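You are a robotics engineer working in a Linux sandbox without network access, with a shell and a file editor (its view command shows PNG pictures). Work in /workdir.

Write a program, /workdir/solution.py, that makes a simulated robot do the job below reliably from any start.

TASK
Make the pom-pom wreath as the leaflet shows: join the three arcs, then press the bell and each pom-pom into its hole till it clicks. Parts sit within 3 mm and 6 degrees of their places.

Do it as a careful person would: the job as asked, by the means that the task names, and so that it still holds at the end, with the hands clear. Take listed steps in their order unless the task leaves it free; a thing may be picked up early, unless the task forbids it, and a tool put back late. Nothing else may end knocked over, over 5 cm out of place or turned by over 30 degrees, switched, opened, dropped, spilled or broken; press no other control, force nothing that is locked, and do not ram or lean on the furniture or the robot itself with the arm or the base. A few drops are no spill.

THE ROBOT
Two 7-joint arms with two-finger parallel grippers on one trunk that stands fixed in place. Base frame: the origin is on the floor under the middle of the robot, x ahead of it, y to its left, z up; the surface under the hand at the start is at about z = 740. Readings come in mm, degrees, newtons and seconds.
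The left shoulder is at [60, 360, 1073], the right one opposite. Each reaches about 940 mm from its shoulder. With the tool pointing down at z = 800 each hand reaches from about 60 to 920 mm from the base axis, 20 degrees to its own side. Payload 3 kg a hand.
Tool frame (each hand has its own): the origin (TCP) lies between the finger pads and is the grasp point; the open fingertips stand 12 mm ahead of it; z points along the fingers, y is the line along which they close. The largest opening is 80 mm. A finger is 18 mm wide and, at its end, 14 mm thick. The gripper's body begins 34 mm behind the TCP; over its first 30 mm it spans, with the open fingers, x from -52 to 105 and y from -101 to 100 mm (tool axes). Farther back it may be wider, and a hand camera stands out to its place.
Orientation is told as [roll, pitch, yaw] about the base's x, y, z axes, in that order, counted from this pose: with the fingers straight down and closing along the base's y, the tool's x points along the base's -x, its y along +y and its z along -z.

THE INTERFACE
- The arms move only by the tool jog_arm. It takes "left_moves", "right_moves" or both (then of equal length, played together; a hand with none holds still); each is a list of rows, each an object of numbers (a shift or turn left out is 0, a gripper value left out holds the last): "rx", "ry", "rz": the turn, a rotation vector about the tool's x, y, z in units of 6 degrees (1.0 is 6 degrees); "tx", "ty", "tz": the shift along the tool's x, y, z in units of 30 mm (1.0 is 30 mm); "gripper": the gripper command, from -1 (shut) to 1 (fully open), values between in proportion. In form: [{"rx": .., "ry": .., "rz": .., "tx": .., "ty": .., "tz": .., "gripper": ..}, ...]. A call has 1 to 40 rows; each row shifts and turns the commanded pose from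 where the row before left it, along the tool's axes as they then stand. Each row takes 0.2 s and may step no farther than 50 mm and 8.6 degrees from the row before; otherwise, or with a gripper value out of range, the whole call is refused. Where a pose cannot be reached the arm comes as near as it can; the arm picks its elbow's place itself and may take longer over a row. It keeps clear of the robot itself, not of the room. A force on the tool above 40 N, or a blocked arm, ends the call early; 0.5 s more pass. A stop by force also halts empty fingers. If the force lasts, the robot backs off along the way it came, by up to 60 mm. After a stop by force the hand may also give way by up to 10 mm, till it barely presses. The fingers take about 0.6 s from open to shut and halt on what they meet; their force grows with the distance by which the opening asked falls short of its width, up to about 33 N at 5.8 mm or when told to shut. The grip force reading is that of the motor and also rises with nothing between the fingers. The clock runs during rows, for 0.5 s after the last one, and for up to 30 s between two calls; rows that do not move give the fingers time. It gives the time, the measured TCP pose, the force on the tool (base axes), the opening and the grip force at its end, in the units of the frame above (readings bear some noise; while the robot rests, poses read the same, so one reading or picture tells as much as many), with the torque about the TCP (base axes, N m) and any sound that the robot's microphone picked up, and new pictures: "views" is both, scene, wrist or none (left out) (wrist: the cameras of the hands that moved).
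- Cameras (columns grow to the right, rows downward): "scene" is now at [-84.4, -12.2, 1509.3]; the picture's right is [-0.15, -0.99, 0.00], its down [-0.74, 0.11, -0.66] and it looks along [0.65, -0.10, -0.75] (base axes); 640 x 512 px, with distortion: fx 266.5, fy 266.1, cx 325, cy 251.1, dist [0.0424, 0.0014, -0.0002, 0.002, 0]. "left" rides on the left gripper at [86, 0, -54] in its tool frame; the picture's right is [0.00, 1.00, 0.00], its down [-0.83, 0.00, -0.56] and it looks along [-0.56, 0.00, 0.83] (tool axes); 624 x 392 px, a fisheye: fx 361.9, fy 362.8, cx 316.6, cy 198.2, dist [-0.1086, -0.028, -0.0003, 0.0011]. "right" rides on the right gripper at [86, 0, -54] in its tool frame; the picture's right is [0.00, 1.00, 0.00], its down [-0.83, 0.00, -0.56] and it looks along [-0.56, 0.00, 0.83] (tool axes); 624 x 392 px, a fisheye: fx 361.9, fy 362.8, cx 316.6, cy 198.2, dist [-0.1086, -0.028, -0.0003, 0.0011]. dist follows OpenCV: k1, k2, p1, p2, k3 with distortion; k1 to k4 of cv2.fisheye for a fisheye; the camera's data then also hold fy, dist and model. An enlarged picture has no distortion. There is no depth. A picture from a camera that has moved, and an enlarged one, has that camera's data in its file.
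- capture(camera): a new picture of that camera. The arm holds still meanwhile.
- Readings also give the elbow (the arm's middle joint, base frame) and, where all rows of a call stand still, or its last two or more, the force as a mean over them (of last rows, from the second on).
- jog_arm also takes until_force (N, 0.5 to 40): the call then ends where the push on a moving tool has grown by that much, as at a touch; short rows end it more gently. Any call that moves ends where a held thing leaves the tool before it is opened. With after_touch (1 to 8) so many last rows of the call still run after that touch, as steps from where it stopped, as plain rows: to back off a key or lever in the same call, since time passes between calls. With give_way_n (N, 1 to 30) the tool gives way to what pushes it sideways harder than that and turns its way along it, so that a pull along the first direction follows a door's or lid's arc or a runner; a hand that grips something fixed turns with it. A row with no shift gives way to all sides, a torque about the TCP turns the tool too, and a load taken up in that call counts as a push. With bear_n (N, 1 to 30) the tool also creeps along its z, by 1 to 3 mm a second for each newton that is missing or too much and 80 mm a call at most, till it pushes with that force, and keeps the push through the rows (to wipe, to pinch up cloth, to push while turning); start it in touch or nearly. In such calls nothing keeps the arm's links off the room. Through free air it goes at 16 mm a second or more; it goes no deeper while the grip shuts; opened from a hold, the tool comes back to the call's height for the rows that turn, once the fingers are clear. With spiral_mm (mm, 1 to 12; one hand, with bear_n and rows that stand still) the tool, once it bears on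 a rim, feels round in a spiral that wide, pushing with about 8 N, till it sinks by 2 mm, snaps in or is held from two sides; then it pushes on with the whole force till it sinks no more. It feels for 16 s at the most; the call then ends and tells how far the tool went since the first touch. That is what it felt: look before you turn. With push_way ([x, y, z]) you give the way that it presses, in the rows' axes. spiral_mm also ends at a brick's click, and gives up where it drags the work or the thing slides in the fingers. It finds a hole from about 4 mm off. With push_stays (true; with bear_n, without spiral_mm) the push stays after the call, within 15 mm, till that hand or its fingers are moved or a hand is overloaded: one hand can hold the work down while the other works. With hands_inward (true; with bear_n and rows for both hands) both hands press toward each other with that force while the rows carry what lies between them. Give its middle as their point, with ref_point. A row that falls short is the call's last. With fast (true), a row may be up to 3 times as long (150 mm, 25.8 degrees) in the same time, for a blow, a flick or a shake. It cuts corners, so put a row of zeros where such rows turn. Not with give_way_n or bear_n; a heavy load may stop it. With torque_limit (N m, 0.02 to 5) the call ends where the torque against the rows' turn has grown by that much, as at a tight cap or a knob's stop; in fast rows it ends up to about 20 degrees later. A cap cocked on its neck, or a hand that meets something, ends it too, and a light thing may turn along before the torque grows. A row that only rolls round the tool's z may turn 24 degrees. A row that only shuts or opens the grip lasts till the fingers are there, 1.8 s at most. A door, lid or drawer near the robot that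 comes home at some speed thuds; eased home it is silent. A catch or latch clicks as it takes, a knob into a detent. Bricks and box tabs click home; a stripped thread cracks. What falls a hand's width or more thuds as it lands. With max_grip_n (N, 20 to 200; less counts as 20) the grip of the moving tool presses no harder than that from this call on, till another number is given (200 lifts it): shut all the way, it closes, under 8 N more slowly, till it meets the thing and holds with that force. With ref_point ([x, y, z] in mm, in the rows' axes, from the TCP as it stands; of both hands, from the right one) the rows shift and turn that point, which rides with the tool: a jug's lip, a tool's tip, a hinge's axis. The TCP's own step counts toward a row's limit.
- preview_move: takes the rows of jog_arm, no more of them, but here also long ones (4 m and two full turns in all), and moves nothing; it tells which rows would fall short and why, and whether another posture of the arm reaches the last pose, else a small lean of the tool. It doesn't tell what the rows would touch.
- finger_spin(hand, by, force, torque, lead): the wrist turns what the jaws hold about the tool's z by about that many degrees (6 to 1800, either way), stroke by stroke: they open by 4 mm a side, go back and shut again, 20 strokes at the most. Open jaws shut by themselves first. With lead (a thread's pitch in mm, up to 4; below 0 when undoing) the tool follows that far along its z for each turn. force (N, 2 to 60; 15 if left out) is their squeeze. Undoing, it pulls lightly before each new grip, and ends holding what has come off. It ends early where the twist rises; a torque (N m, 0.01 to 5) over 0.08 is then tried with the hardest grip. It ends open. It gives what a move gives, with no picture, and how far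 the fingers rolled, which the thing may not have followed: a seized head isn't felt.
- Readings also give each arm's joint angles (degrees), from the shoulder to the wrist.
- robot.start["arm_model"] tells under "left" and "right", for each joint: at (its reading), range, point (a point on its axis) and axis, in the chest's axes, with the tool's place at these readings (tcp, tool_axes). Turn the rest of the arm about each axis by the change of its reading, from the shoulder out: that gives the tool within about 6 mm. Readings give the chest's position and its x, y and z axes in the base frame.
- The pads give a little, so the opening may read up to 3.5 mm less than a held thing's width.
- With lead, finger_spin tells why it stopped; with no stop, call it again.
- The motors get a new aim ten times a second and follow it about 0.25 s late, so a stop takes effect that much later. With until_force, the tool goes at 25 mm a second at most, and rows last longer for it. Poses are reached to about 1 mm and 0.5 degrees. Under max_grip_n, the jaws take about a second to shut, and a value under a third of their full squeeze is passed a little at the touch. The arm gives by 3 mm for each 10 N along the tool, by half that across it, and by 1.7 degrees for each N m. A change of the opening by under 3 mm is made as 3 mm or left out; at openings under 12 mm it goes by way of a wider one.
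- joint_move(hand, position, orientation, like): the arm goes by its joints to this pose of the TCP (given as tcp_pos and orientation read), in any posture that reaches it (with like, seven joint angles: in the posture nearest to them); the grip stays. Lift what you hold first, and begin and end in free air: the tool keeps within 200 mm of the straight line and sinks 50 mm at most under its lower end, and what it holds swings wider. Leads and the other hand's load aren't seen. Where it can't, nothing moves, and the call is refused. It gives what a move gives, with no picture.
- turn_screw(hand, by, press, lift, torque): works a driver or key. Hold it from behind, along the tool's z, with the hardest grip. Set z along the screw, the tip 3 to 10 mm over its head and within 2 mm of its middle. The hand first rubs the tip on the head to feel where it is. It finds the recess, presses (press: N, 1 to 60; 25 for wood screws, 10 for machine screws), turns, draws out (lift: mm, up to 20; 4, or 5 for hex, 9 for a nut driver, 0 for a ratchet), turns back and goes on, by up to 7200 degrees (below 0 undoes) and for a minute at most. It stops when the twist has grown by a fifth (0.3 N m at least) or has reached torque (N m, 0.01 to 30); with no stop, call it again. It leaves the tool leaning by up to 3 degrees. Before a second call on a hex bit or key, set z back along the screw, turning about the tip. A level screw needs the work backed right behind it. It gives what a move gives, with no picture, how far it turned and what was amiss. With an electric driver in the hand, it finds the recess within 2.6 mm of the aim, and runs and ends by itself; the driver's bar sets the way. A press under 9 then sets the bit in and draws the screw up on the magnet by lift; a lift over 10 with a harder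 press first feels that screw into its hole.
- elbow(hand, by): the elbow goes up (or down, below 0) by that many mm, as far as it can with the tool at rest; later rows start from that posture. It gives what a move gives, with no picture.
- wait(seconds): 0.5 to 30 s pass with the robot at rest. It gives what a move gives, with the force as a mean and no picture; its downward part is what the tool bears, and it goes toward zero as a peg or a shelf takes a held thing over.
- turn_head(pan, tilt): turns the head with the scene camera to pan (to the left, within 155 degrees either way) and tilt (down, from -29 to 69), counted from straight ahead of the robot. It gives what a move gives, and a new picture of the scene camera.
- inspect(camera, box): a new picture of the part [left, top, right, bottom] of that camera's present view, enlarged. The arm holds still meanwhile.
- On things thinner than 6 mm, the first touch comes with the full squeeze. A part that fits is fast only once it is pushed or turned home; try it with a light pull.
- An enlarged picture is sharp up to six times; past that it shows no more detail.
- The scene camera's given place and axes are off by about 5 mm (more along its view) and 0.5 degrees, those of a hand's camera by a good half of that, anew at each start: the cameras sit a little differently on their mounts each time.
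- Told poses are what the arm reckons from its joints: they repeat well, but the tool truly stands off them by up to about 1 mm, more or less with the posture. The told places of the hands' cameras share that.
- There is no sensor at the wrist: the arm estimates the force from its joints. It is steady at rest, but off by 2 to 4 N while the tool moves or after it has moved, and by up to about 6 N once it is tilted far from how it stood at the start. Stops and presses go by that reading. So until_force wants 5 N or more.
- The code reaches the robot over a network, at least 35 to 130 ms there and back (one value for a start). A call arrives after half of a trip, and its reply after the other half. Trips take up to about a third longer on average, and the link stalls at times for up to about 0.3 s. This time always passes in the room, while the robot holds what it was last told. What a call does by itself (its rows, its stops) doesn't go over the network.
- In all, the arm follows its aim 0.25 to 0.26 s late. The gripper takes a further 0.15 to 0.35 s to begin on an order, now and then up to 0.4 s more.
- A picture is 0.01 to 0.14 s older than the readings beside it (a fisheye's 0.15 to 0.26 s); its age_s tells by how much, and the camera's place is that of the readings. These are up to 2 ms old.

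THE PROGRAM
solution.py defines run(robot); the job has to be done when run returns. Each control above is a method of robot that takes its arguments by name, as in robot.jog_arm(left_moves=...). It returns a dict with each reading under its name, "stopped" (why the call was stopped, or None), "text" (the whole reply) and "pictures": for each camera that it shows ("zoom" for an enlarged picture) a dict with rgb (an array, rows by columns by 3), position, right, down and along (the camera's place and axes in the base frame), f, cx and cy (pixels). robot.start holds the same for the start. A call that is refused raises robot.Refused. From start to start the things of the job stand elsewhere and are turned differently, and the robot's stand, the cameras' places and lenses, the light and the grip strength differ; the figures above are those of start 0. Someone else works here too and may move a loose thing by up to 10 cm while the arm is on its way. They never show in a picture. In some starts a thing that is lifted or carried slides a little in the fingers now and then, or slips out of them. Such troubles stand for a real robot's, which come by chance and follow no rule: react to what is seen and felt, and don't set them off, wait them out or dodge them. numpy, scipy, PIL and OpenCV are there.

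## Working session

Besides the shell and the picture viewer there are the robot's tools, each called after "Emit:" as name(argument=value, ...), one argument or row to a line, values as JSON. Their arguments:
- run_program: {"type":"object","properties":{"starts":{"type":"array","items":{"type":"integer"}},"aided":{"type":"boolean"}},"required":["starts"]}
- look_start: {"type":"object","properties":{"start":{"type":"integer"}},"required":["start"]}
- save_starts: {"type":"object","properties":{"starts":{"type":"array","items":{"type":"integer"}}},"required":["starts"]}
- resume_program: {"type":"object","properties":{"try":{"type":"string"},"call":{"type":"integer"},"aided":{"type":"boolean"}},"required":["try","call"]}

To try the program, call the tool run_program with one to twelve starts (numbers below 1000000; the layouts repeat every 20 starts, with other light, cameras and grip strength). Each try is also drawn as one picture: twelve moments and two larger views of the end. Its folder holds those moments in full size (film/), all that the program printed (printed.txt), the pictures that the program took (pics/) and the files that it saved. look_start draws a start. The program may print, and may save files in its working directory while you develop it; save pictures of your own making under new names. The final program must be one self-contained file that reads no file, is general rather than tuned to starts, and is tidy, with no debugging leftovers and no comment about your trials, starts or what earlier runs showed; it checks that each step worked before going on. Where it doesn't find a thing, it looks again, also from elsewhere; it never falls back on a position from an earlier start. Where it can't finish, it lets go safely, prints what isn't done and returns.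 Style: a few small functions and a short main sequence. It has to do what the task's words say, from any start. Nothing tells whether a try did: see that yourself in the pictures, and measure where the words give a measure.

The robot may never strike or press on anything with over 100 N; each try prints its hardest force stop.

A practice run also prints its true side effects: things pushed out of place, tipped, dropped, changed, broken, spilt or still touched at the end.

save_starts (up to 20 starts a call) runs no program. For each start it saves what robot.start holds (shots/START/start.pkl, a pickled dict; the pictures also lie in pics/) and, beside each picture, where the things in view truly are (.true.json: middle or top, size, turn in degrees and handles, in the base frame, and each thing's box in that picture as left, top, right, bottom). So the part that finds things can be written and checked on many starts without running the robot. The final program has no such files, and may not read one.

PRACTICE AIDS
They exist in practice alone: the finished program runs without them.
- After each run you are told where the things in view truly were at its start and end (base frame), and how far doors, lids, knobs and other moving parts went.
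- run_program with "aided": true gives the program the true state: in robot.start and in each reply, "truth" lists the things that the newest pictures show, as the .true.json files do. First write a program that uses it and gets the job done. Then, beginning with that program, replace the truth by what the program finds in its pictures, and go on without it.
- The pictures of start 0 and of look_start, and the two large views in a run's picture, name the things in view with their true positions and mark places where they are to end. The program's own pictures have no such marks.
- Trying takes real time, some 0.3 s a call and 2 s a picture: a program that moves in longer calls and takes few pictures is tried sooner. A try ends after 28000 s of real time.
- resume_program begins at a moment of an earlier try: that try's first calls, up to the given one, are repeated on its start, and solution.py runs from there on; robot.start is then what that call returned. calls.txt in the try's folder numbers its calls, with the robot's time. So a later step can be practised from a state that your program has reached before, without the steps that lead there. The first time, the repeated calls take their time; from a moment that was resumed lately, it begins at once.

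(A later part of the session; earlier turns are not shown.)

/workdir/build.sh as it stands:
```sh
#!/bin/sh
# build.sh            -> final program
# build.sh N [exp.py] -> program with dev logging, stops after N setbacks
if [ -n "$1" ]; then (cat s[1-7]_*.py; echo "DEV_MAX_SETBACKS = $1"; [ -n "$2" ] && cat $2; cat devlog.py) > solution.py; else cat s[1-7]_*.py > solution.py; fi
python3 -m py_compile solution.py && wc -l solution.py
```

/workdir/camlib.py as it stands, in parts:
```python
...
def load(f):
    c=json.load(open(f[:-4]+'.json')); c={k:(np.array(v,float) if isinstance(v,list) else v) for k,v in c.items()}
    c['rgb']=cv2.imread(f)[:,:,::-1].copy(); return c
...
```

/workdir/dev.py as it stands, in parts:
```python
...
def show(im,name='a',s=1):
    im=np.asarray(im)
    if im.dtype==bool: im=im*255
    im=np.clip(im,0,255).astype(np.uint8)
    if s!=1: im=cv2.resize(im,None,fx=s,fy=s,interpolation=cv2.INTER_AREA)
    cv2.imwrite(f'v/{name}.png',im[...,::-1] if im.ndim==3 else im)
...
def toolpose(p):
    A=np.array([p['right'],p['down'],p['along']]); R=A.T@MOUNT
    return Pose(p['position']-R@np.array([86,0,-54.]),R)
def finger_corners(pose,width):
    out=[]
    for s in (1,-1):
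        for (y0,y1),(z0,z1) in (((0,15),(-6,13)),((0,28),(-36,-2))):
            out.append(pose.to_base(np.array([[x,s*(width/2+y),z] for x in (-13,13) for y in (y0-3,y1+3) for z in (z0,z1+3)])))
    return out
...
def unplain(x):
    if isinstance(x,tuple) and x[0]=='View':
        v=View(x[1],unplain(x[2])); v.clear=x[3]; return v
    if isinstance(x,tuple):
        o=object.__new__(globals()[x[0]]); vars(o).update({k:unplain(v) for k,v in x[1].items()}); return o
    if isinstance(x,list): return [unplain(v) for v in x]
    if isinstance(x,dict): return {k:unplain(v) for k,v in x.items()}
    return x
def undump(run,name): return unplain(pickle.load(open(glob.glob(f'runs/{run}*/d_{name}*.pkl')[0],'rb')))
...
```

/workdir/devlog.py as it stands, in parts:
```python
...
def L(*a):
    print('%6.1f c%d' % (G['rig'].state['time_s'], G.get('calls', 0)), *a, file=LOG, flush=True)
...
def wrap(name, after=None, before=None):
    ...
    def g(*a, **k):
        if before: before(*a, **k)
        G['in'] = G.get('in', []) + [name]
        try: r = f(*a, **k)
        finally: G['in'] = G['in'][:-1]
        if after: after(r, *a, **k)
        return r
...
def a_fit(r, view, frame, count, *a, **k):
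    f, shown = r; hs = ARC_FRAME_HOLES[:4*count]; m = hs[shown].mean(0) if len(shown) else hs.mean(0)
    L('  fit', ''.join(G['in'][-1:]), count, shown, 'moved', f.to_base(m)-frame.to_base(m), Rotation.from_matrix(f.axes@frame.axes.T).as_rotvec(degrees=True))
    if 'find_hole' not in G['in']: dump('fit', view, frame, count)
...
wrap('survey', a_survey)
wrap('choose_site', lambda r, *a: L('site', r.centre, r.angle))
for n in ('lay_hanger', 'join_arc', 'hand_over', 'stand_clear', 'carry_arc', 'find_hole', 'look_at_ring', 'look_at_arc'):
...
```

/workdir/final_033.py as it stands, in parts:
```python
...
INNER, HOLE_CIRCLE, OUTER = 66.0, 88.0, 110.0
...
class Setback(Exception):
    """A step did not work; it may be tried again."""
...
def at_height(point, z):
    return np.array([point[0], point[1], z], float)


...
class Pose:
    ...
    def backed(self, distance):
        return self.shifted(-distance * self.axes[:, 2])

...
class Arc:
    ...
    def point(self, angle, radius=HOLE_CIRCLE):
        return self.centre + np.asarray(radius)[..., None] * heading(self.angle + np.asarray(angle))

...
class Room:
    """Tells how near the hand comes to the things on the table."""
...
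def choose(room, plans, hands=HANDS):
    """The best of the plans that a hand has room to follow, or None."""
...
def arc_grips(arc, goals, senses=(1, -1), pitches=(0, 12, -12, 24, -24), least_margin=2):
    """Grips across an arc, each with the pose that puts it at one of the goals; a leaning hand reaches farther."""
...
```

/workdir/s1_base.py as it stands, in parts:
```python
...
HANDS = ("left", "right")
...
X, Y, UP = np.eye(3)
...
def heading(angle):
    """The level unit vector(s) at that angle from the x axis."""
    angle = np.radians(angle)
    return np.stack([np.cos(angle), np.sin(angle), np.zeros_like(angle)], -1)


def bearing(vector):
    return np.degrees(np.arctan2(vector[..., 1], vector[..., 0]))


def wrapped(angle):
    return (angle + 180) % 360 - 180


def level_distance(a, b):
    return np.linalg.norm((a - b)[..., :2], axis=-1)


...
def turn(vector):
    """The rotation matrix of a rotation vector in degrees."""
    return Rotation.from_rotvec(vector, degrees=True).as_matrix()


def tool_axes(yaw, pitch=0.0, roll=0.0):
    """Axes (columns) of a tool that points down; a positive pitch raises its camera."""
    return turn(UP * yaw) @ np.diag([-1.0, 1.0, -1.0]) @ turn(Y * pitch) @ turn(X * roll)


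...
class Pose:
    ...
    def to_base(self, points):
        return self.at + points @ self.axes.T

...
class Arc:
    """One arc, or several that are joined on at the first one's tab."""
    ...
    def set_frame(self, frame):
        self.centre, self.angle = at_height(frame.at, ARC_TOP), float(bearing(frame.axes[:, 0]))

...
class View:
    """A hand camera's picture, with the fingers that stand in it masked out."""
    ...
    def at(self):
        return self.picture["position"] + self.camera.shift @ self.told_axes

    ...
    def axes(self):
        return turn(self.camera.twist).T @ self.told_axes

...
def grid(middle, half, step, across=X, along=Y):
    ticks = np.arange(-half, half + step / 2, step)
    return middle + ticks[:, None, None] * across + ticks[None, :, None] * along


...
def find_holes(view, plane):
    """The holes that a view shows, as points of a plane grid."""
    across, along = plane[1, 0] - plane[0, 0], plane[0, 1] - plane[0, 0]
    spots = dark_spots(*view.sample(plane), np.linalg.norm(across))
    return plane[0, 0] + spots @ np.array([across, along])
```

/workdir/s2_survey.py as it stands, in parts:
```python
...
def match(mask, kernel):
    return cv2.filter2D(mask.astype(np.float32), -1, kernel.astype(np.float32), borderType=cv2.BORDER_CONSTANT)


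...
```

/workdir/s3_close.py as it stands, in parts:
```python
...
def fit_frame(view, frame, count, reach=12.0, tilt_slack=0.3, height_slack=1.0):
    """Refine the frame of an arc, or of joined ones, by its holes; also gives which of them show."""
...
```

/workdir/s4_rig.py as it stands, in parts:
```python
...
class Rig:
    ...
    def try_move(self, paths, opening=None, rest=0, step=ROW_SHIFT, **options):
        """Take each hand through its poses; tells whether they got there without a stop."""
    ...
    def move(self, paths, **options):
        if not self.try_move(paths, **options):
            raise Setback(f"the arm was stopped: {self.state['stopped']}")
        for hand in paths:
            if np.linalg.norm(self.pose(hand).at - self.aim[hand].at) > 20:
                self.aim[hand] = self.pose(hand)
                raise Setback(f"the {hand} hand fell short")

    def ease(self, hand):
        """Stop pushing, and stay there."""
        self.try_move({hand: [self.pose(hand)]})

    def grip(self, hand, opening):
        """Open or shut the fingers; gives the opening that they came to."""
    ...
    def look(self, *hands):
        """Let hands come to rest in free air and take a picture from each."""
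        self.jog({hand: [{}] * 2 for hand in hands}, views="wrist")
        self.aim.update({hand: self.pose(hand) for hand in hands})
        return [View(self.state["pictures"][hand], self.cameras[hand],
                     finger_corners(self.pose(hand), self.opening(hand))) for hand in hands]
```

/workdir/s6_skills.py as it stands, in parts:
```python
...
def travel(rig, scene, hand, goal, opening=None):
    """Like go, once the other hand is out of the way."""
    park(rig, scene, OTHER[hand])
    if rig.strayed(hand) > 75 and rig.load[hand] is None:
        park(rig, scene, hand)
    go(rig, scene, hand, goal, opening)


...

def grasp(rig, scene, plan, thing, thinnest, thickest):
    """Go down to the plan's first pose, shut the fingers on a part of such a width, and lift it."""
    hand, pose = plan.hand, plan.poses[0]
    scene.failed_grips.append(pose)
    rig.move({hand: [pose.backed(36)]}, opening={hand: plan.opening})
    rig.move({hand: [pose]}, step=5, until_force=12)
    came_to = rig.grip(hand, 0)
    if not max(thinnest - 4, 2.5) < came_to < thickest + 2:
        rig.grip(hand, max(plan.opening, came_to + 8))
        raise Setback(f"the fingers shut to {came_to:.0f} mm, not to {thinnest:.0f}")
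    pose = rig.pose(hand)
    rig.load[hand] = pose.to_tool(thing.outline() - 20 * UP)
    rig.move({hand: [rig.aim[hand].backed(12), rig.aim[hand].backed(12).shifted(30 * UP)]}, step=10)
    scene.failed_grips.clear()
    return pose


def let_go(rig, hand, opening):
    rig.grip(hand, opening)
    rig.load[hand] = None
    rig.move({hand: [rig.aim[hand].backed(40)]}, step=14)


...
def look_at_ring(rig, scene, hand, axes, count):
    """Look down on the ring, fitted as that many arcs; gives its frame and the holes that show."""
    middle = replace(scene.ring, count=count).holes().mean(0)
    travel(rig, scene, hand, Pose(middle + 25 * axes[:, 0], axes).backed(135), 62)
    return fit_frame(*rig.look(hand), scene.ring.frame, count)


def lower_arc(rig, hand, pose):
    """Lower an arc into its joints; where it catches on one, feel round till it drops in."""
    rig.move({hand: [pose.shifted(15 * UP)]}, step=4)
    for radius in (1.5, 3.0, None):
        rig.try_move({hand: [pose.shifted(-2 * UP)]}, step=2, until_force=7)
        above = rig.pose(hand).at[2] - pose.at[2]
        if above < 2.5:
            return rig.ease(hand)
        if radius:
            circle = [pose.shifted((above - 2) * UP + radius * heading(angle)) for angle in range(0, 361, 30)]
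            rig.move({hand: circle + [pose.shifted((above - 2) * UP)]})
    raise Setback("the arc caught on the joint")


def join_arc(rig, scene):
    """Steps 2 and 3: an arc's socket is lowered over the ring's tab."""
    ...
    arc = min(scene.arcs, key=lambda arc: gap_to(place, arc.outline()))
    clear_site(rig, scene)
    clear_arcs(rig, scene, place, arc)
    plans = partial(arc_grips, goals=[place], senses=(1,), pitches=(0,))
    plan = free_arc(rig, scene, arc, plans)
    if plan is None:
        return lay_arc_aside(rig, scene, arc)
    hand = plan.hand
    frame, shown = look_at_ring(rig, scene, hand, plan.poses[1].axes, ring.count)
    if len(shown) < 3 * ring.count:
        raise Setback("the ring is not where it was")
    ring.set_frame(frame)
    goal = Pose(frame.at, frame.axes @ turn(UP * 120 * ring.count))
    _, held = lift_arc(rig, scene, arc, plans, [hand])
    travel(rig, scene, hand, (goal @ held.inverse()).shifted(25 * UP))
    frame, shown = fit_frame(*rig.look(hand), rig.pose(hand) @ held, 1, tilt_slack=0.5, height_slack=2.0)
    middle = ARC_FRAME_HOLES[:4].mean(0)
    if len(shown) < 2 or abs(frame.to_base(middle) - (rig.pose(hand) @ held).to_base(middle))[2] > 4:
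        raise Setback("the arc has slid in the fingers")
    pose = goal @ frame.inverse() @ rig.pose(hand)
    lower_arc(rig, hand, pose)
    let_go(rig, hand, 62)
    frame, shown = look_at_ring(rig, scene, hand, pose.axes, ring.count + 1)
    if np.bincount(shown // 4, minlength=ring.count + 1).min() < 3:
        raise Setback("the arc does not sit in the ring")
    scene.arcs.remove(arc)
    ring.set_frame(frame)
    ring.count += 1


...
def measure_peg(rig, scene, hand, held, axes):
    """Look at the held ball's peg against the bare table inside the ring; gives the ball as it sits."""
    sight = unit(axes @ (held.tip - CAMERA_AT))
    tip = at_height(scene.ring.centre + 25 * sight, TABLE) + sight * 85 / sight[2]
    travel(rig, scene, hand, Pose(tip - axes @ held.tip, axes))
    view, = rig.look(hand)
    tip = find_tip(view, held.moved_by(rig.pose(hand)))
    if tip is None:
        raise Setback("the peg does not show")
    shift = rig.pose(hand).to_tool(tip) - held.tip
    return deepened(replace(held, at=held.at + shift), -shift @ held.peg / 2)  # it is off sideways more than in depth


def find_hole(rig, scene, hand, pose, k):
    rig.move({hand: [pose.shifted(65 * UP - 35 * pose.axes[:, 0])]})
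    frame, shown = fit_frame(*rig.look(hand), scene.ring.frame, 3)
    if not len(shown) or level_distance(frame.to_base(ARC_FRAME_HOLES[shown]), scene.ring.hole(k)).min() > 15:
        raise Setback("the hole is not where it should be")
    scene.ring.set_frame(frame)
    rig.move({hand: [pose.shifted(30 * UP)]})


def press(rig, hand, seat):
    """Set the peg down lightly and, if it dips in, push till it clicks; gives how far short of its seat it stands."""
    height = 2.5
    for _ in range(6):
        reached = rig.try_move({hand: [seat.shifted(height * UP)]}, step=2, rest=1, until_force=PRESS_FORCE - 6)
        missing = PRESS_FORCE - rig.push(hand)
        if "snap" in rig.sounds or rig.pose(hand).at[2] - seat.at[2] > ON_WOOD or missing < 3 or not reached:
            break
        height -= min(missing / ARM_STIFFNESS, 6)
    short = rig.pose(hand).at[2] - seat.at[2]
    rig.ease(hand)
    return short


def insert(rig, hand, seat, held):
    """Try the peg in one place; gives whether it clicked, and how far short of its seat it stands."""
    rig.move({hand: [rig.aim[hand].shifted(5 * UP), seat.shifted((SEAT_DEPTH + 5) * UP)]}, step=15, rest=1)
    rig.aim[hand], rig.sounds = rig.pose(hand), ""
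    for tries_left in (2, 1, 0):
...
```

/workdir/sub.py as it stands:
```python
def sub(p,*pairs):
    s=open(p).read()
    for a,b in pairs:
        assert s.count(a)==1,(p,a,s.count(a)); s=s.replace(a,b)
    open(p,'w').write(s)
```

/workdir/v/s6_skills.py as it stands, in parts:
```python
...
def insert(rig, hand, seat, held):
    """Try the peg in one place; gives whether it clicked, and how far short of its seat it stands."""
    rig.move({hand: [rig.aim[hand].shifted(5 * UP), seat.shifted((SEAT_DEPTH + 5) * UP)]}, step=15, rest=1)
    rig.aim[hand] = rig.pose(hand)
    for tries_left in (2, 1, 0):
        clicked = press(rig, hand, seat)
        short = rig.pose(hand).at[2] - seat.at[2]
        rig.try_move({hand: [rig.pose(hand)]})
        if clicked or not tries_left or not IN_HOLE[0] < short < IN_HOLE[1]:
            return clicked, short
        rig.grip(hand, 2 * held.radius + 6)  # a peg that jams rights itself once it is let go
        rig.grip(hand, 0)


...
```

View /workdir/v/a.png

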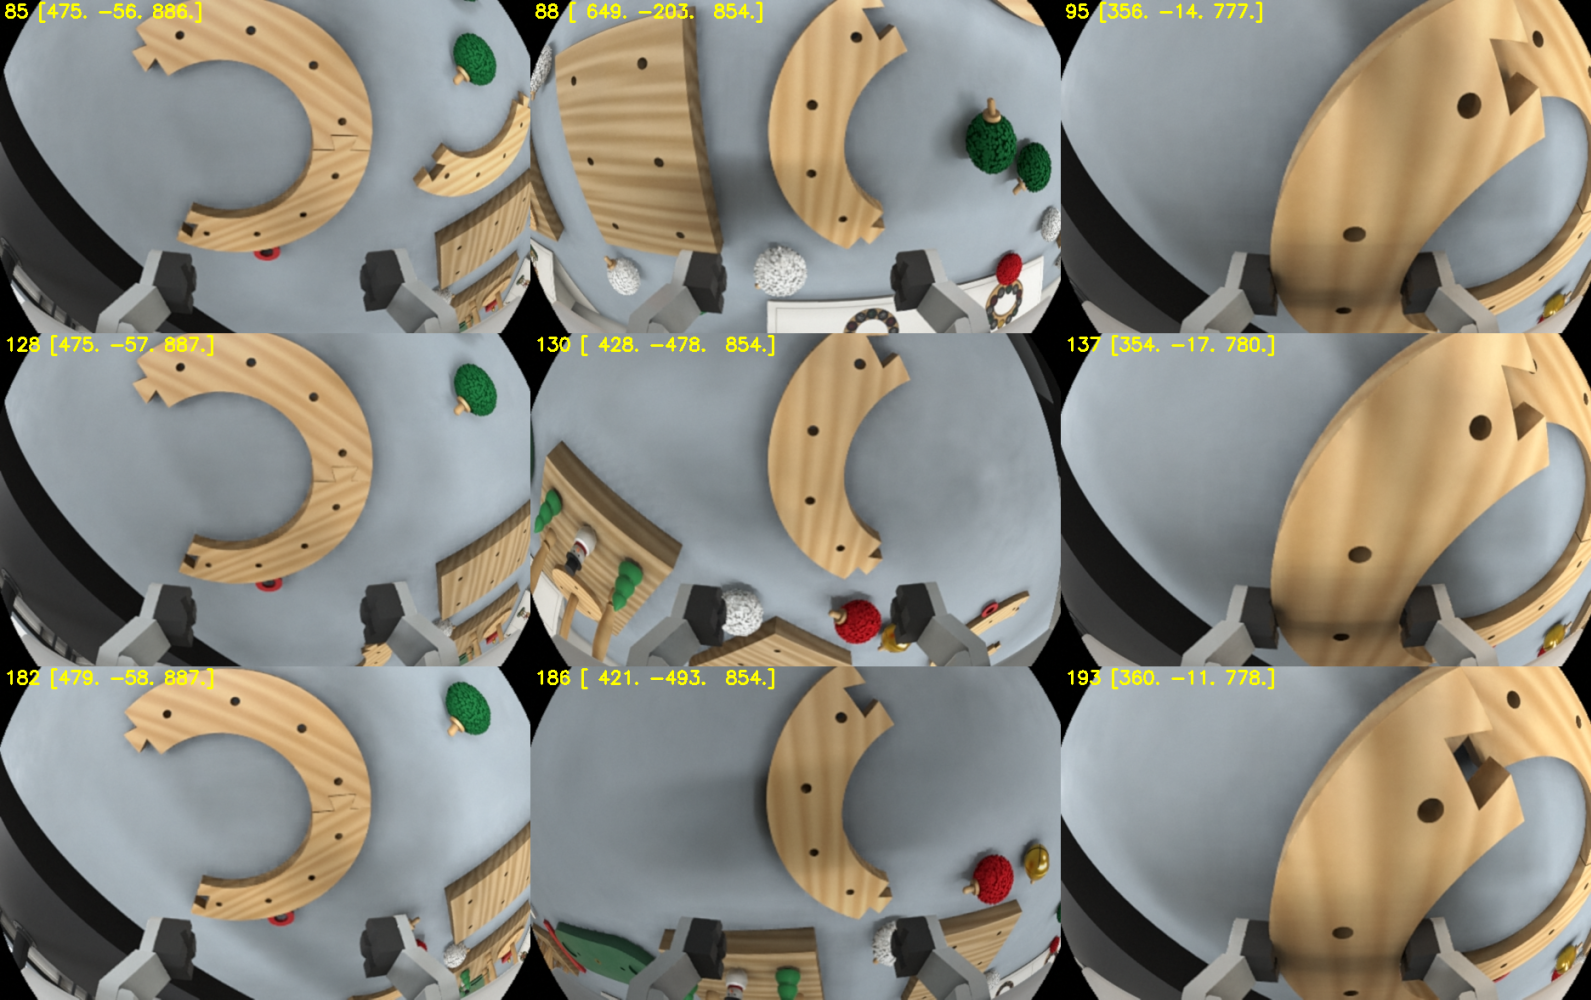

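```bash
cd /workdir && cat > t43.py <<'E'
from dev import *
run='runs/034_start100/pics/'
sc,cams=undump('035_start100','scene_002'); cams=dict(zip(HANDS,cams))
def V(i,w=62,run=run,h='right'):
    p=camlib.load(run+'%03d_%s.png'%(i,h)); return View(p,cams[h],finger_corners(toolpose(p),w)),toolpose(p)
import os
ids=[int(f[:3]) for f in sorted(os.listdir(run)) if f.endswith('right.png') and not os.path.exists(run+f[:3]+'_left.png')]
ring=Arc(np.array([430.,-62,752]),270,2)
for i in ids:
    if i<70 or i>430: continue
    v,tp=V(i)
    if abs(tp.at[2]-887)<3:
        best=max(((len(fit_frame(v,Arc(ring.centre+d,a,2).frame,2)[1]),tuple(d),a) for d in (0*X,8*X,-8*X,8*Y,-8*Y) for a in (264,270,276)))
        f,sh=fit_frame(v,Arc(ring.centre+best[1],best[2],2).frame,2); f,sh=fit_frame(v,f,2); ring.set_frame(f)
        f1,s1=fit_frame(v,f,1); g=Pose(f.at,f.axes@turn(UP*120)); f2,s2=fit_frame(v,g,1)
        sock=f1.to_base(88*heading(-60.)); tab=f2.to_base(88*heading(60.))
        print(i,'ring',f.at,'%.1f'%bearing(f.axes[:,0]),sh,'rel ang %.2f'%wrapped(bearing(f2.axes[:,0])-bearing(f1.axes[:,0])-120),'gap err %.2f'%(level_distance(sock,tab)-88*3**.5),'joint',f2.to_base(88*heading(-60.))-f1.to_base(88*heading(60.)),'sock',sock-f.to_base(88*heading(-60.)),'tab',tab-g.to_base(88*heading(60.)))
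    elif tp.at[2]<790:
        v,tp=V(i,44); goal=Pose(ring.centre+25*UP,turn(UP*(ring.angle+240)))
        f,sh=fit_frame(v,goal,1,tilt_slack=0.5,height_slack=2.0)
        f2,sh2=fit_frame(v,goal,1,tilt_slack=5,height_slack=5.0)
        print(i,'  held',tp.at,sh,'mid',f.to_base(88*X)-goal.to_base(88*X),Rotation.from_matrix(f.axes@goal.axes.T).as_rotvec(degrees=True),'free',sh2,f2.to_base(88*X)-goal.to_base(88*X),Rotation.from_matrix(f2.axes@goal.axes.T).as_rotvec(degrees=True))
E
python3 t43.py
```

```text
85 ring [430.57 -59.19 751.41] -89.9 [0 1 2 3 4 5 6 7] rel ang -0.80 gap err 2.45 joint [0.08 0.66 0.76] sock [-0.75 -1.52 -1.01] tab [0.37 0.67 0.68]
95   held [355.55 -14.29 777.35] [1 2 3] mid [ 2.27  3.03 -4.03] [ 0.01 -0.04 -1.94] free [1 2 3] [ 2.26  3.02 -4.05] [-0.13 -0.21 -1.93]
128 ring [430.04 -61.08 750.92] -89.6 [0 1 2 3 4 5 6 7] rel ang -1.16 gap err 3.12 joint [-0.24  0.68  1.11] sock [-0.79 -1.63 -1.02] tab [0.63 1.17 1.09]
137   held [354.37 -17.22 780.2 ] [1 2 3] mid [ 4.04  5.81 -2.34] [ 0.17 -0.19 -5.12] free [1 2 3] [ 4.04  5.83 -2.36] [ 0.05 -0.48 -5.05]
182 ring [431.17 -61.21 751.25] -88.3 [0 1 2 3 4 5 6 7] rel ang -1.23 gap err 3.25 joint [-0.12  0.56  0.89] sock [-0.9  -1.74 -1.09] tab [0.67 1.13 1.09]
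193   held [360.33 -10.82 778.41] [1 2 3] mid [ 0.88  0.25 -0.8 ] [-0.18  0.04 -1.01] free [1 2 3] [ 0.87  0.24 -0.85] [-0.49 -0.27 -1.  ]
223 ring [430.33 -62.14 750.96] -87.5 [0 1 2 3 4 5 6 7] rel ang -0.89 gap err 2.63 joint [-0.09  0.72  0.98] sock [-0.62 -1.62 -1.03] tab [0.38 0.84 0.82]
231   held [348.34 -29.95 776.38] [1 2 3] mid [ 0.25  1.51 -6.59] [-1.35  0.35 -0.3 ] free [1 2 3] [ 0.26  1.46 -6.68] [-1.77  0.21 -0.39]
256 ring [430.06 -62.08 751.25] -87.4 [0 1 2 3 4 5 6 7] rel ang -0.96 gap err 2.42 joint [-0.21  0.35  0.55] sock [-0.63 -1.25 -0.75] tab [0.51 0.89 0.76]
264   held [360.05 -11.67 777.62] [1 2 3] mid [ 2.38  1.35 -1.15] [-0.03 -0.04 -1.02] free [1 2 3] [ 2.39  1.37 -1.16] [-0.23 -0.32 -1.  ]
308 ring [429.78 -64.45 750.86] -86.8 [0 1 2 3 4 5 6 7] rel ang -1.14 gap err 2.84 joint [-0.19  0.35  0.68] sock [-0.69 -1.52 -0.82] tab [0.59 1.02 1.02]
317   held [357.37 -16.14 777.76] [2 3] mid [-0.78 -1.5  -6.1 ] [ 0.07 -0.11 -1.58] free [2 3] [ 0.56 -0.58 -6.  ] [ 1.57 -2.58  0.06]
340 ring [429.61 -64.63 751.  ] -86.9 [0 1 2 3 4 5 6 7] rel ang -1.06 gap err 2.78 joint [-0.21  0.52  1.05] sock [-0.64 -1.46 -0.92] tab [0.53 1.08 0.96]
348   held [346.93 -34.05 776.42] [1 2 3] mid [-0.02  1.08 -2.84] [-0.52  0.18 -0.09] free [1 2 3] [-0.01  1.03 -2.94] [-1.03 -0.26 -0.12]
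355 ring [429.46 -64.27 751.12] -87.1 [0 1 2 3 4 5 6 7] rel ang 0.07 gap err -0.31 joint [ 0.01 -0.15 -0.42] sock [0.05 0.23 0.18] tab [-0.01 -0.08 -0.07]
```

```bash
cd /workdir && cat > t44.py <<'E'
from dev import *
import re,os
for d in sorted(glob.glob('runs/03[0125]_*')):
    lines=open(d+'/log.txt').read().splitlines(); out=[]
    for n,l in enumerate(lines):
        m=re.match(r'\s*([\d.]+) c(\d+)\s+fit look_at_ring 2',l)
        if not m: continue
        v,frame,count=unplain(pickle.load(open(glob.glob(d+'/d_fit_*_c%s.pkl'%m[2])[0],'rb')))
        f,sh=fit_frame(v,frame,2)
        f1,s1=fit_frame(v,f,1); g=Pose(f.at,f.axes@turn(UP*120)); f2,s2=fit_frame(v,g,1)
        gap=level_distance(f1.to_base(88*heading(-60.)),f2.to_base(88*heading(60.)))-88*3**.5
        low=0
        for x in lines[n+1:]:
            if 'look_at_ring' in x or 'SETBACK' in x: break
            low+='lower_arc' in x
        out.append('%5.1f(%.1f,%d)%s'%(gap,wrapped(bearing(f2.axes[:,0])-bearing(f1.axes[:,0])-120),len(sh),' L%d'%low if low else ''))
    print(d[5:],*out)
E
python3 t44.py
```

```text
030_start52   0.4(-0.1,8)   0.1(0.1,8) L2
030_start53
030_start54   0.1(0.2,8)  -0.2(0.3,8) L2
030_start55  -0.2(0.3,8)  -0.7(0.6,8)  -0.7(0.6,8) L2
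030_start56   0.7(-0.3,8)   0.6(-0.1,8) L2
030_start57  -0.3(0.2,8)  -0.7(0.2,8) L2
030_start58   0.1(-0.0,8)  -0.2(0.1,8) L2
030_start59   1.1(-0.6,8)   0.7(-0.4,8) L2
031_start60   0.1(0.1,8)  -0.4(0.3,8) L2
031_start61   0.6(-0.2,8)   0.1(0.1,8) L2
031_start62   0.0(-0.0,8)  -0.2(-0.1,8) L2
031_start63  -0.3(0.1,8)  -0.6(0.1,8) L2
031_start64   1.5(-0.6,8)   1.3(-0.6,8) L4
031_start65  -0.0(0.0,8)  -0.3(0.2,8) L2
031_start66   0.1(0.0,8)  -0.0(-0.1,8) L2
031_start67   0.6(-0.2,8)   0.6(-0.0,8)   0.8(0.0,8) L2
031_start68   0.7(-0.3,8)   0.6(-0.1,8) L2
031_start69  -0.8(0.6,8)  -1.2(0.6,8) L2
031_start73   0.0(0.2,8)  -0.2(0.2,8) L2
031_start79   0.1(-0.0,8)  -0.4(0.1,8) L2
032_start70   0.6(-0.2,8)   0.5(-0.1,8) L3
032_start71  -0.1(0.0,8)  -0.4(0.0,8) L3
032_start72   0.0(-0.0,8)  -0.5(0.1,8) L3
032_start74  -0.7(0.4,8)  -1.2(0.5,8)  -1.1(0.5,8) L3
032_start75   2.7(-1.1,8)   2.4(-0.9,8) L5
032_start76   0.8(-0.4,8)   0.5(-0.2,8) L3
032_start77  -0.2(0.1,8)  -0.6(0.2,8) L3
032_start78   0.3(-0.2,8)  -0.0(-0.2,8) L3
032_start80  -0.4(0.4,8)  -0.8(0.5,8) L3
032_start81  -0.4(0.2,8)  -0.8(0.4,8) L3
032_start82   0.1(-0.0,8)  -0.5(0.0,8) L3
032_start83   0.9(-0.2,8)   0.5(-0.1,8) L3
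035_start100   1.1(-0.5,8)   0.5(-0.3,8) L3
035_start103  -0.2(0.3,8)  -0.4(0.3,8) L3
```

```bash
cd /workdir && for r in 032_start75 031_start64 030_start59 035_start100; do echo == $r; awk '/c[0-9]+ join_arc/{p=1} /fit_ball/{p=0} p' runs/$r/log.txt | grep -v 'aside\|observe' | cut -c1-125 | head -17; done
```

```text
== 032_start75
 116.8 c49 join_arc
 133.1 c57   grasped left [579.3 -33.1 761.7] [   0.     0.  -110.1] err [ 0.5 -0.6  0. ] w 38.8 cost -10
 150.7 c67   grasped left [565.5  46.5 774.3] [  0.3  -0.1 -30. ] err [0.7 0.7 0.4] w 38.8 cost -10
 166.0 c74   fit look_at_ring 1 [0 1 2 3] moved [-0.2  0.5  0.8] [0.  0.  0.1]
 170.2 c76   fit look_at_arc 1 [0 1 2 3] moved [ 0.1 -1.3  0.6] [-0.   0.  -0.4]
 176.8 c80   grasped right [507.7  27.6 754.3] [  -0.4    0.1 -158.5] err [0.2 0.2 0.3] w 44.5 cost -10
 181.3 c82   fit join_arc 1 [1 2 3] moved [-0.1  0.8  1.3] [-0. -0.  0.]
 182.5 c83    jog lower_arc right [-0.2  0.6 15.2] [ 0.3 -0.1 -0.2] F [-1.0, -0.6, 1.8] w 44.5 
 184.9 c84    jog lower_arc right [0.7 0.7 0.5] [ 0.3  0.1 -0.2] F [-2.0, -2.3, 8.2] w 44.5 
 185.7 c85    jog lower_arc right [0.7 0.6 0.5] [ 0.2  0.  -0.8] F [-0.3, -0.1, 1.7] w 44.5 
 190.3 c89   fit look_at_ring 2 [0 1 2 3 4 5 6 7] moved [1.  0.2 2.4] [ 0.  -0.5 -0.2]
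 190.3 c89 join_arc
 200.4 c95   grasped right [ 644.2 -303.6  774.7] [ 0.2 -0.3 90.1] err [-0.1  1.3  0.9] w 38.8 cost -10
 212.4 c101   fit look_at_ring 2 [0 1 2 3 4 5 6 7] moved [0.7 1.3 1.7] [-0.7 -0.2  0.3]
 220.0 c103   fit look_at_arc 1 [1 2 3] moved [ 1.1 -0.1  0.7] [-0.  -0.   0.4]
 226.5 c107   grasped right [ 544.  -297.4  753.4] [ -0.1  -0.1 -28.6] err [ 0.9  0.3 -0.6] w 43.7 cost -1
 234.6 c109   fit join_arc 1 [2 3] moved [-1.2  0.5  0.8] [-0.   0.  -0.1]
== 031_start64
 134.3 c56 join_arc
 149.6 c64   grasped left [586.4  18.2 772.9] [   0.2    0.2 -100.2] err [0.  0.3 0.2] w 38.6 cost -10
 161.3 c70   fit look_at_ring 1 [0 1 2 3] moved [-0.2  0.7  0.9] [-0.  -0.1  0.1]
 167.2 c72   fit look_at_arc 1 [0 1 2 3] moved [-0.8 -0.3  0.9] [-0.1  0.  -0.5]
 173.9 c76   grasped left [501.9  10.6 754. ] [   0.2    0.  -158.5] err [-0.6  0.2  0. ] w 44.0 cost -9
 180.5 c78   fit join_arc 1 [1 2 3] moved [-0.9  0.7  1.1] [ 0.  -0.  -0.1]
 181.8 c79    jog lower_arc left [-0.8  0.3 14.9] [-0.2 -0.3 -0.2] F [-0.6, -0.6, 2.1] w 44.0 
 184.2 c80    jog lower_arc left [ 0.3 -0.2 -0.1] [-0.1 -0.1 -0.1] F [-1.7, 0.3, 6.9] w 44.0 
 189.3 c84   fit look_at_ring 2 [0 1 2 3 4 5 6 7] moved [-0.1  0.4  1.8] [-0.3  0.1 -0. ]
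 189.3 c84 join_arc
 196.0 c86   unwind left [43.1, -19.2, -64.9] [-22.5, -7.5, -1.7] 
 206.8 c92   grasped right [ 587.7 -311.7  763.5] [-15.    0.2 130.1] err [-0.3  0.4  0.3] w 33.5 cost 1
 217.7 c98   fit look_at_ring 2 [0 1 2 3 4 5 6 7] moved [ 1.  -1.8  0.8] [0.2 0.1 0.2]
 222.8 c100   fit look_at_arc 1 [0 1 2 3] moved [-1.3  0.2  0.9] [-0.   0.  -0.1]
 229.4 c104   grasped right [ 636.5 -292.2  754.2] [ -0.3  -0.3 -25.3] err [ 0.1 -0.5  0.2] w 43.2 cost -7
 235.0 c106   fit join_arc 1 [2 3] moved [-0.7  0.7  0.5] [ 0. -0.  0.]
 236.3 c107    jog lower_arc right [ 0.  -0.2 14.3] [-0.1 -0.   0.5] F [-0.1, -1.0, 0.3] w 43.2 
== 030_start59
 148.4 c57 join_arc
 155.3 c59   fit look_at_ring 1 [0 1 2 3] moved [ 0.7  0.2 -0.7] [-0.1 -0.   0.2]
 159.9 c61   fit look_at_arc 1 [0 1 2 3] moved [-0.4 -0.7 -0.3] [-0.1 -0.   0. ]
 166.5 c65   grasped right [552.   19.2 754. ] [ -0.1  -0.3 108.1] err [-0.7  0.3  0. ] w 44.5 cost -10
 171.7 c67   fit join_arc 1 [1 2 3] moved [ 1.2  0.2 -0.4] [ 0.1  0.1 -0.4]
 172.9 c68    jog lower_arc right [-0.   0.4 14.2] [ 0.  -0.1 -0.2] F [1.1, -1.7, -0.9] w 44.5 
 175.6 c69    jog lower_arc right [0.5 0.6 0.2] [ 0.1 -0.1 -0.2] F [0.7, -1.0, 0.7] w 44.5 ['touch']
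 181.0 c73   fit look_at_ring 2 [0 1 2 3 4 5 6 7] moved [0.1 0.6 0.1] [-0.3  0.1 -0.1]
 181.0 c73 join_arc
 186.0 c75   fit look_at_ring 2 [0 1 2 3 4 5 6 7] moved [-0.  -0.  -0.2] [0.1 0.2 0.1]
 190.6 c77   fit look_at_arc 1 [0 1 2 3] moved [ 1.2  1.4 -0.1] [ 0.   0.1 -0. ]
 197.2 c81   grasped right [ 603.9 -289.8  754. ] [ -0.1  -0.  -18.9] err [-0.2  0.   0. ] w 43.3 cost -7
 202.7 c83   fit join_arc 1 [2 3] moved [ 1.5  0.2 -0.1] [-0.   0.  -0.3]
 203.9 c84    jog lower_arc right [-0.2  0.7 15.1] [-0.1 -0.2 -0.2] F [-1.1, -2.5, -0.9] w 43.3 
 206.5 c85    jog lower_arc right [ 0.2 -0.2  0.6] [-0.1 -0.2 -0.2] F [0.9, -2.0, 0.5] w 43.3 ['touch']
 211.3 c89   fit look_at_ring 3 [ 0  1  2  3  4  5  6  7  8  9 10 11] moved [ 0.1 -0.1 -0.3] [-0.2  0.  -0.1]
== 035_start100
  69.2 c26 join_arc
  74.0 c28   fit look_at_ring 1 [0 1 2 3] moved [-0.8 -0.2 -0.3] [ 0.  -0.1  0. ]
  77.6 c30   fit look_at_arc 1 [0 1 2 3] moved [-1.8  0.1 -0.5] [ 0.  -0.1  1. ]
  84.0 c34   grasped right [467.8  15.9 753.8] [   0.1    0.1 -177.1] err [ 0.5 -0.2 -0.2] w 44.1 cost -10
  85.2 c35    jog join_arc right [475.8   9.4 860.5]  F [0.5, -1.9, -0.2] w 0.0 ['stopped in row 4 (right hand): the held thi
  85.2 c35 SETBACK the arm was stopped: stopped in row 4 (right hand): the held thing left the tool; the commanded pose is no
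  85.2 c35 stand_clear
 118.4 c51 survey [([471.0, -60.0], 86, 1, False), ([430.0, -60.0], 268, 1, True), ([648.0, -114.0], 272, 1, False)] b664,-19
 118.4 c51 lay_hanger
 118.4 c51 site [430.4 -60.  752. ] 268.0
 118.4 c51 join_arc
 140.9 c53   fit look_at_ring 1 [0 1 2 3] moved [-1.8  0.4 -0.5] [ 0.  -0.1 -1.8]
 144.3 c55   fit look_at_arc 1 [0 1 2 3] moved [-1.  -0.5 -0.5] [ 0.  -0.1  0.4]
 150.7 c59   grasped right [476.   26.6 753.9] [ -0.1   0.1 176.6] err [-0.2 -0.8 -0.1] w 44.3 cost -10
 154.6 c61   fit join_arc 1 [1 2 3] moved [ 0.4  0.8 -0.1] [-0.  -0.1  0.1]
 155.8 c62    jog lower_arc right [ 0.6 -0.6 15.2] [-0.1  0.1 -0. ] F [0.8, -1.0, -0.7] w 44.3 
 158.2 c63    jog lower_arc right [ 0.  -0.1  0.2] [-0.1  0.1 -0. ] F [1.0, -1.4, 3.3] w 44.3 
```

```bash
cd /workdir && python3 - <<'E'
from sub import sub
sub('s4_rig.py',('''    def ease(self, hand):
        """Stop pushing, and stay there."""
        self.try_move({hand: [self.pose(hand)]})

''',''))
sub('s6_skills.py',
("    rig.ease(hand)\n    return short","    rig.try_move({hand: [rig.pose(hand)]})\n    return short"),
("""        if above < 2.5:
            return rig.ease(hand)
""","""        if above < 2.5:  # stop pushing, or the fingers would drop on the table as they open
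            return rig.move({hand: [Pose(at_height(rig.aim[hand].at, pose.at[2] + above), rig.aim[hand].axes)]})
"""),
('''def grasp(rig, scene, plan, thing, thinnest, thickest):
    """Go down to the plan's first pose, shut the fingers on a part of such a width, and lift it."""
    hand, pose = plan.hand, plan.poses[0]
    scene.failed_grips.append(pose)
''','''def take_hold(rig, plan, thinnest, thickest):
    """Go down to the plan's first pose and shut the fingers on a part of such a width."""
    hand, pose = plan.hand, plan.poses[0]
'''),
('''not to {thinnest:.0f}")
    pose = rig.pose(hand)
''','''not to {thinnest:.0f}")


def grasp(rig, scene, plan, thing, thinnest, thickest):
    """Take hold of a thing and lift it; gives the pose at which it was taken."""
    scene.failed_grips.append(plan.poses[0])
    take_hold(rig, plan, thinnest, thickest)
    hand, pose = plan.hand, rig.pose(plan.hand)
'''),
('''    """Look down on the ring, fitted as that many arcs; gives its frame and the holes that show."""
''','''    """Look down on the ring, fitted as that many arcs; gives the view, its frame and the holes that show."""
'''),
('''    return fit_frame(*rig.look(hand), scene.ring.frame, count)
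''','''    view, = rig.look(hand)
    return view, *fit_frame(view, scene.ring.frame, count)


def gap_error(view, frame):
    """How much too wide the gap is that two joined arcs leave for the last one."""
    first, second = (fit_frame(view, Pose(frame.at, frame.axes @ turn(UP * by)), 1)[0] for by in (0, 120))
    socket, tab = HOLE_CIRCLE * heading(np.array([-60, 60]))
    return level_distance(first.to_base(socket), second.to_base(tab)) - level_distance(socket, tab)


def narrow_gap(rig, scene, by):
    """Turn the second arc in the play of its joint, so that the gap narrows by that much."""
    second, joint = Arc(scene.ring.centre, scene.ring.angle + 120), scene.ring.point(60)
    spin = turn(UP * np.degrees(by / (1.5 * HOLE_CIRCLE)))
    if plan := choose(Room(scene, [scene.ring]), arc_grips(second, [second], pitches=(0,))):
        travel(rig, scene, plan.hand, plan.poses[0].backed(60), plan.opening)
        take_hold(rig, plan, OUTER - INNER, OUTER - INNER + 1)
        rig.try_move({plan.hand: [Pose(joint - spin @ joint, spin) @ rig.aim[plan.hand]]}, rest=2)
        let_go(rig, plan.hand, 62)


def ready_joint(rig, scene, hand, axes):
    """See that the ring can take its next arc; gives the frame which that arc is to have."""
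    ring = scene.ring
    for tries_left in (3, 2, 1, 0):
        view, frame, shown = look_at_ring(rig, scene, hand, axes, ring.count)
        if len(shown) < 3 * ring.count:
            raise Setback("the ring is not where it was")
        ring.set_frame(frame)
        error = gap_error(view, frame) if ring.count == 2 else 0
        if abs(error) < 1.5 or not tries_left:
            return Pose(frame.at, frame.axes @ turn(UP * 120 * ring.count))
        narrow_gap(rig, scene, error)
'''),
('''    frame, shown = look_at_ring(rig, scene, hand, plan.poses[1].axes, ring.count)
    if len(shown) < 3 * ring.count:
        raise Setback("the ring is not where it was")
    ring.set_frame(frame)
    goal = Pose(frame.at, frame.axes @ turn(UP * 120 * ring.count))
''','''    goal = ready_joint(rig, scene, hand, plan.poses[1].axes)
'''),
("    frame, shown = look_at_ring(rig, scene, hand, pose.axes, ring.count + 1)","    _, frame, shown = look_at_ring(rig, scene, hand, pose.axes, ring.count + 1)"))
sub('devlog.py',("wrap('choose_site',","wrap('gap_error', lambda r, *a: L('  GAP %.2f' % r))\nwrap('choose_site',"),
("    L('  fit', ''.join","    if G['in'][-1:] == ['gap_error']: return\n    L('  fit', ''.join"))
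E
awk 'length>120' s?_*.py; cat resume.py; ls runs/035_start100 | grep d_state | head -4
ls runs/034_start103/pics | grep png | sed -n 16,200p | awk -F_ '{c[$1]++} END{for(k in c) printf "%s%s\n",k,(c[k]>1?"*":"")}' | sort | head -60 | tr '\n' ' '
```

```text
# resume.py RUN CALL MAXSETBACKS [exp.py]: builds solution.py that goes on from a dumped state
import sys,glob,zlib,base64,os
f=glob.glob(f'runs/{sys.argv[1]}*/d_state_*_c{sys.argv[2]}.pkl') or glob.glob(f'runs/{sys.argv[1]}*/d_scene_*_c{sys.argv[2]}.pkl')
t='RESUME = %r\nRESUME_CALL = %s\n'%(base64.b64encode(zlib.compress(open(f[0],'rb').read())),sys.argv[2])
if len(sys.argv)>4: t+=open(sys.argv[4]).read()
open('/tmp/res.py','w').write(t); os.system(f'./build.sh {sys.argv[3]} /tmp/res.py')
d_state_0069_c26.pkl
d_state_0118_c51.pkl
d_state_0163_c68.pkl
d_state_0241_c105.pkl
020 035 048 051 053 061 069 072 084 087 095* 098* 100* 102* 105* 107* 111 113 120 128 130 142 153 155 166 174 181 183 195 203 212 221* 224* 226* 228* 230* 232* 236 244 252 254 268 281 284 288 290 297 306 308 317 325 332 334 345 355 362 371 373 382 393 
```

```bash
cd /workdir && cat > t45.py <<'E'
from dev import *
run='runs/034_start103/pics/'
ims=[]
for i in (69,72,84,87):
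    f=glob.glob(run+'%03d_*.png'%i)[0]; p=camlib.load(f); im=p['rgb'].copy(); tp=toolpose(p)
    cv2.putText(im,'%s %s'%(f[-13:-4],np.round(tp.at)),(5,20),0,.7,(255,255,0),2); ims.append(im)
show(np.vstack([np.hstack(ims[i:i+2]) for i in (0,2)]),s=0.85)
E
python3 t45.py; sed -n 66,84p runs/034_start103/calls.txt | awk '{printf "%s:%s ", $1,$2}'; echo; grep -n 'bell' runs/035_start103/log.txt | cut -c1-150 | sed -n 1,8p
```

```text
66:148.7 67:155.5 68:156.5 69:157.5 70:159.5 71:160.8 72:164.6 73:167.2 74:170.8 75:171.8 76:174.3 77:176.0 78:178.3 79:179.2 80:181.8 81:183.4 82:186.6 83:187.6 84:190.5 
33: 180.9 c81 fit_ball bell 0
34: 180.9 c81  aside bell [ 709.4 -316.4  757.5] el 82 True
35: 190.4 c83   observe bell True [ 709.9 -316.6  758.4] moved [ 0.5 -0.2  0.9] peg 113 el 88 turned 8 True 705
37: 214.3 c93   observe bell True [ 564.3 -224.8  757.5] moved [-7.7 19.2 -0.5] peg 121 el -27 turned 67 True 73
38: 214.3 c93  aside bell [ 564.3 -224.8  757.5] el -27 True
39: 217.8 c95   observe bell True [ 564.2 -224.9  757.6] moved [-0.  -0.   0.1] peg 121 el -27 turned 0 True 493
41: 236.3 c105   observe bell True [ 572.7 -240.8  757.5] moved [ 0.7  1.2 -0.5] peg -120 el 4 turned 6 True 656
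```

View /workdir/v/a.png

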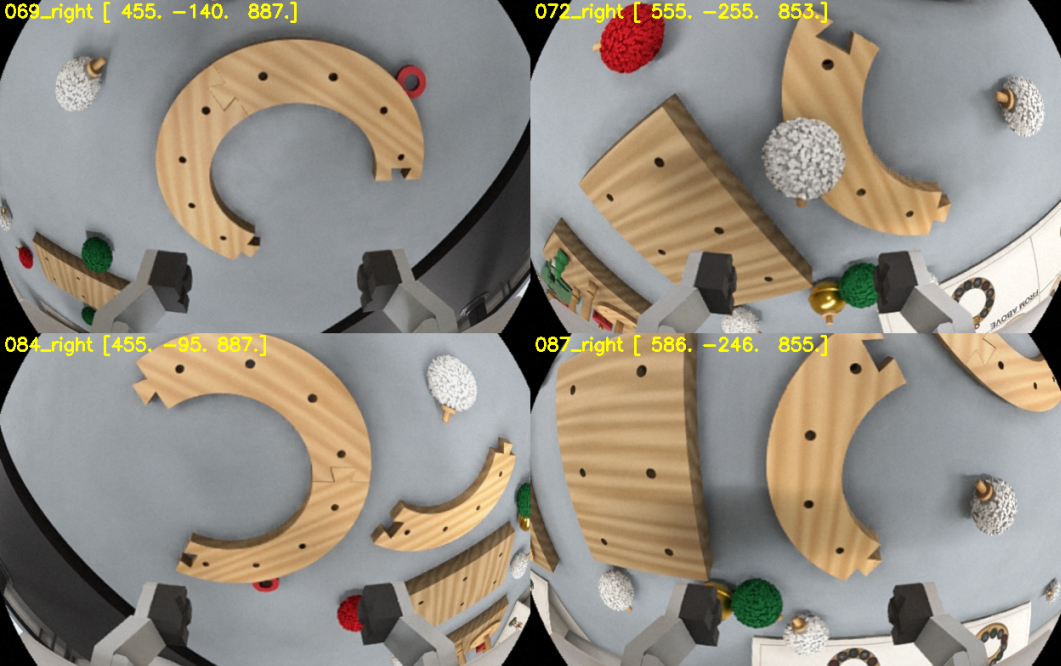

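```bash
cd /workdir && python3 - <<'E'
from dev import *
sc,cams=undump('035_start103','scene_002'); cams=dict(zip(HANDS,cams))
for i in (87,113):
    p=camlib.load('runs/034_start103/pics/%03d_right.png'%i); tp=toolpose(p); v=View(p,cams['right'],finger_corners(tp,62))
    print(i,tp.at,find_holes(v,grid(at_height(tp.at,752),110,0.4))[:,:2].round().tolist())
E
cat > exp.py <<'E'
def EXPERIMENT(rig, scene):
    _survey(rig, scene, 0 * X)
    join_arc(rig, scene)
E
python3 resume.py 035_start100 68 1 exp.py
```

```text
87 [ 585.56 -245.79  854.63] [[519.0, -342.0], [523.0, -221.0], [563.0, -242.0], [589.0, -344.0], [609.0, -241.0], [647.0, -217.0], [653.0, -191.0], [658.0, -346.0]]
113 [ 518.08 -252.84  853.84] [[457.0, -232.0], [473.0, -161.0], [497.0, -256.0], [524.0, -342.0], [542.0, -256.0], [582.0, -233.0]]
1782 solution.py
```

Emit:
resume_program(
  try="034_start100",
  call=124,
)

```text
start 100: the program ran to its end; ended at 383 s after 27 calls; force stops 0; side effects: none; picture: runs/036_start100/film.png
truly, at the start (base frame, mm): hanger arc middle [728.0, -17.0, 746.0], turned -73.0 degrees; wreath arc middle [468.0, -3.0, 746.0], turned 3.0 degrees; wreath arc middle [648.0, -185.0, 746.0], turned -179.0 degrees; big white pom-pom middle [539.0, 131.0, 760.0], turned -111.0 degrees; wreath bell middle [669.0, -192.0, 770.0], turned 21.0 degrees; big white pom-pom middle [743.0, 109.0, 760.0], turned 103.0 degrees; big green pom-pom middle [809.0, -313.0, 760.0], turned -179.0 degrees; big white pom-pom middle [767.0, -227.0, 760.0], turned -42.0 degrees; big red pom-pom middle [815.0, 50.0, 757.0], turned -101.0 degrees; big white pom-pom middle [887.0, 324.0, 757.0], turned 143.0 degrees; big green pom-pom middle [665.0, -14.0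, 760.0], turned -37.0 degrees; big white pom-pom middle [566.0, -433.0, 760.0], turned -121.0 degrees; big red pom-pom middle [682.0, -241.0, 757.0], turned 106.0 degrees; big white pom-pom middle [798.0, -401.0, 760.0], turned -160.0 degrees; big green pom-pom middle [634.0, -80.0, 760.0], turned -160.0 degrees; pom-pom block middle [656.0, -329.0, 751.0], turned -91.0 degrees
truly, at the end (base frame, mm): hanger arc middle [433.0, -141.0, 746.0], turned -178.0 degrees; wreath arc middle [490.0, -25.0, 746.0], turned -59.0 degrees; wreath arc middle [432.0, -477.0, 746.0], turned 180.0 degrees; big white pom-pom middle [539.0, 131.0, 760.0], turned -111.0 degrees; wreath bell middle [501.0, -275.0, 758.0], turned -77.0 degrees; big white pom-pom middle [743.0, 109.0, 760.0], turned 103.0 degrees; big green pom-pom middle [809.0, -313.0, 760.0], turned -179.0 degrees; big white pom-pom middle [767.0, -227.0, 760.0], turned -42.0 degrees; big red pom-pom middle [815.0, 50.0, 757.0], turned -101.0 degrees; big white pom-pom middle [887.0, 324.0, 757.0], turned 143.0 degrees; big green pom-pom middle [665.0, -14.0, 760.0], turned -37.0 degrees; big white pom-pom middle [566.0, -433.0, 760.0], turned -121.0 degrees; big red pom-pom middle [500.0, -350.0, 760.0], turned 10.0 degrees; big white pom-pom middle [798.0, -401.0, 760.0], turned -160.0 degrees; big green pom-pom middle [634.0, -80.0, 760.0], turned -160.0 degrees; little fir figure middle [575.0, -527.0, 788.0], turned -90.0 degrees
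SystemError: too many setbacks: experiment over
time 383.3 misses 0
```

```bash
cd /workdir && cut -c1-170 runs/036_start100/log.txt
```

```text
 304.9 c68 stand_clear
 332.5 c81 survey [([305.0, -244.0], 310, 1, False), ([431.0, -62.0], 272, 2, True)] b495,-275 r498,-342 r809,48? g641,-77 g660,-8 g814,-311 w542,137 w559,-428 w745,102 w
 332.5 c81 join_arc
 332.5 c81 carry_arc
 359.8 c83   fit look_at_arc 1 [0 1 2 3] moved [-0.7 -0.6 -0.4] [-0.   0.1 -0.8]
 366.8 c87   grasped right [ 386.1 -279.1  752.8] [ 0.   0.1 66.9] err [-0.1 -0.7 -1.2] w 44.1 cost -6
 383.3 c95   fit look_at_arc 1 [0 1 2 3] moved [-0.6 -0.2 -0.4] [ 0.   0.  -0.8]
 383.3 c95 SystemError: too many setbacks: experiment over
```

```bash
cd /workdir && cat > exp.py <<'E'
def EXPERIMENT(rig, scene):
    _survey(rig, scene, 0 * X)
    while scene.ring.count < 2.5 and not G.get('trials'):
        G['trials'] = 1
        for want in (-3.0, 3.0, 3.0, -3.0, 3.0):
            L('READY'); ready_joint(rig, scene, 'right', tool_axes(0))
            L('SPOIL', want); narrow_gap(rig, scene, -want)
    while scene.ring.count < 3:
        join_arc(rig, scene)
E
python3 resume.py 035_start100 68 1 exp.py
```

```text
1788 solution.py
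```

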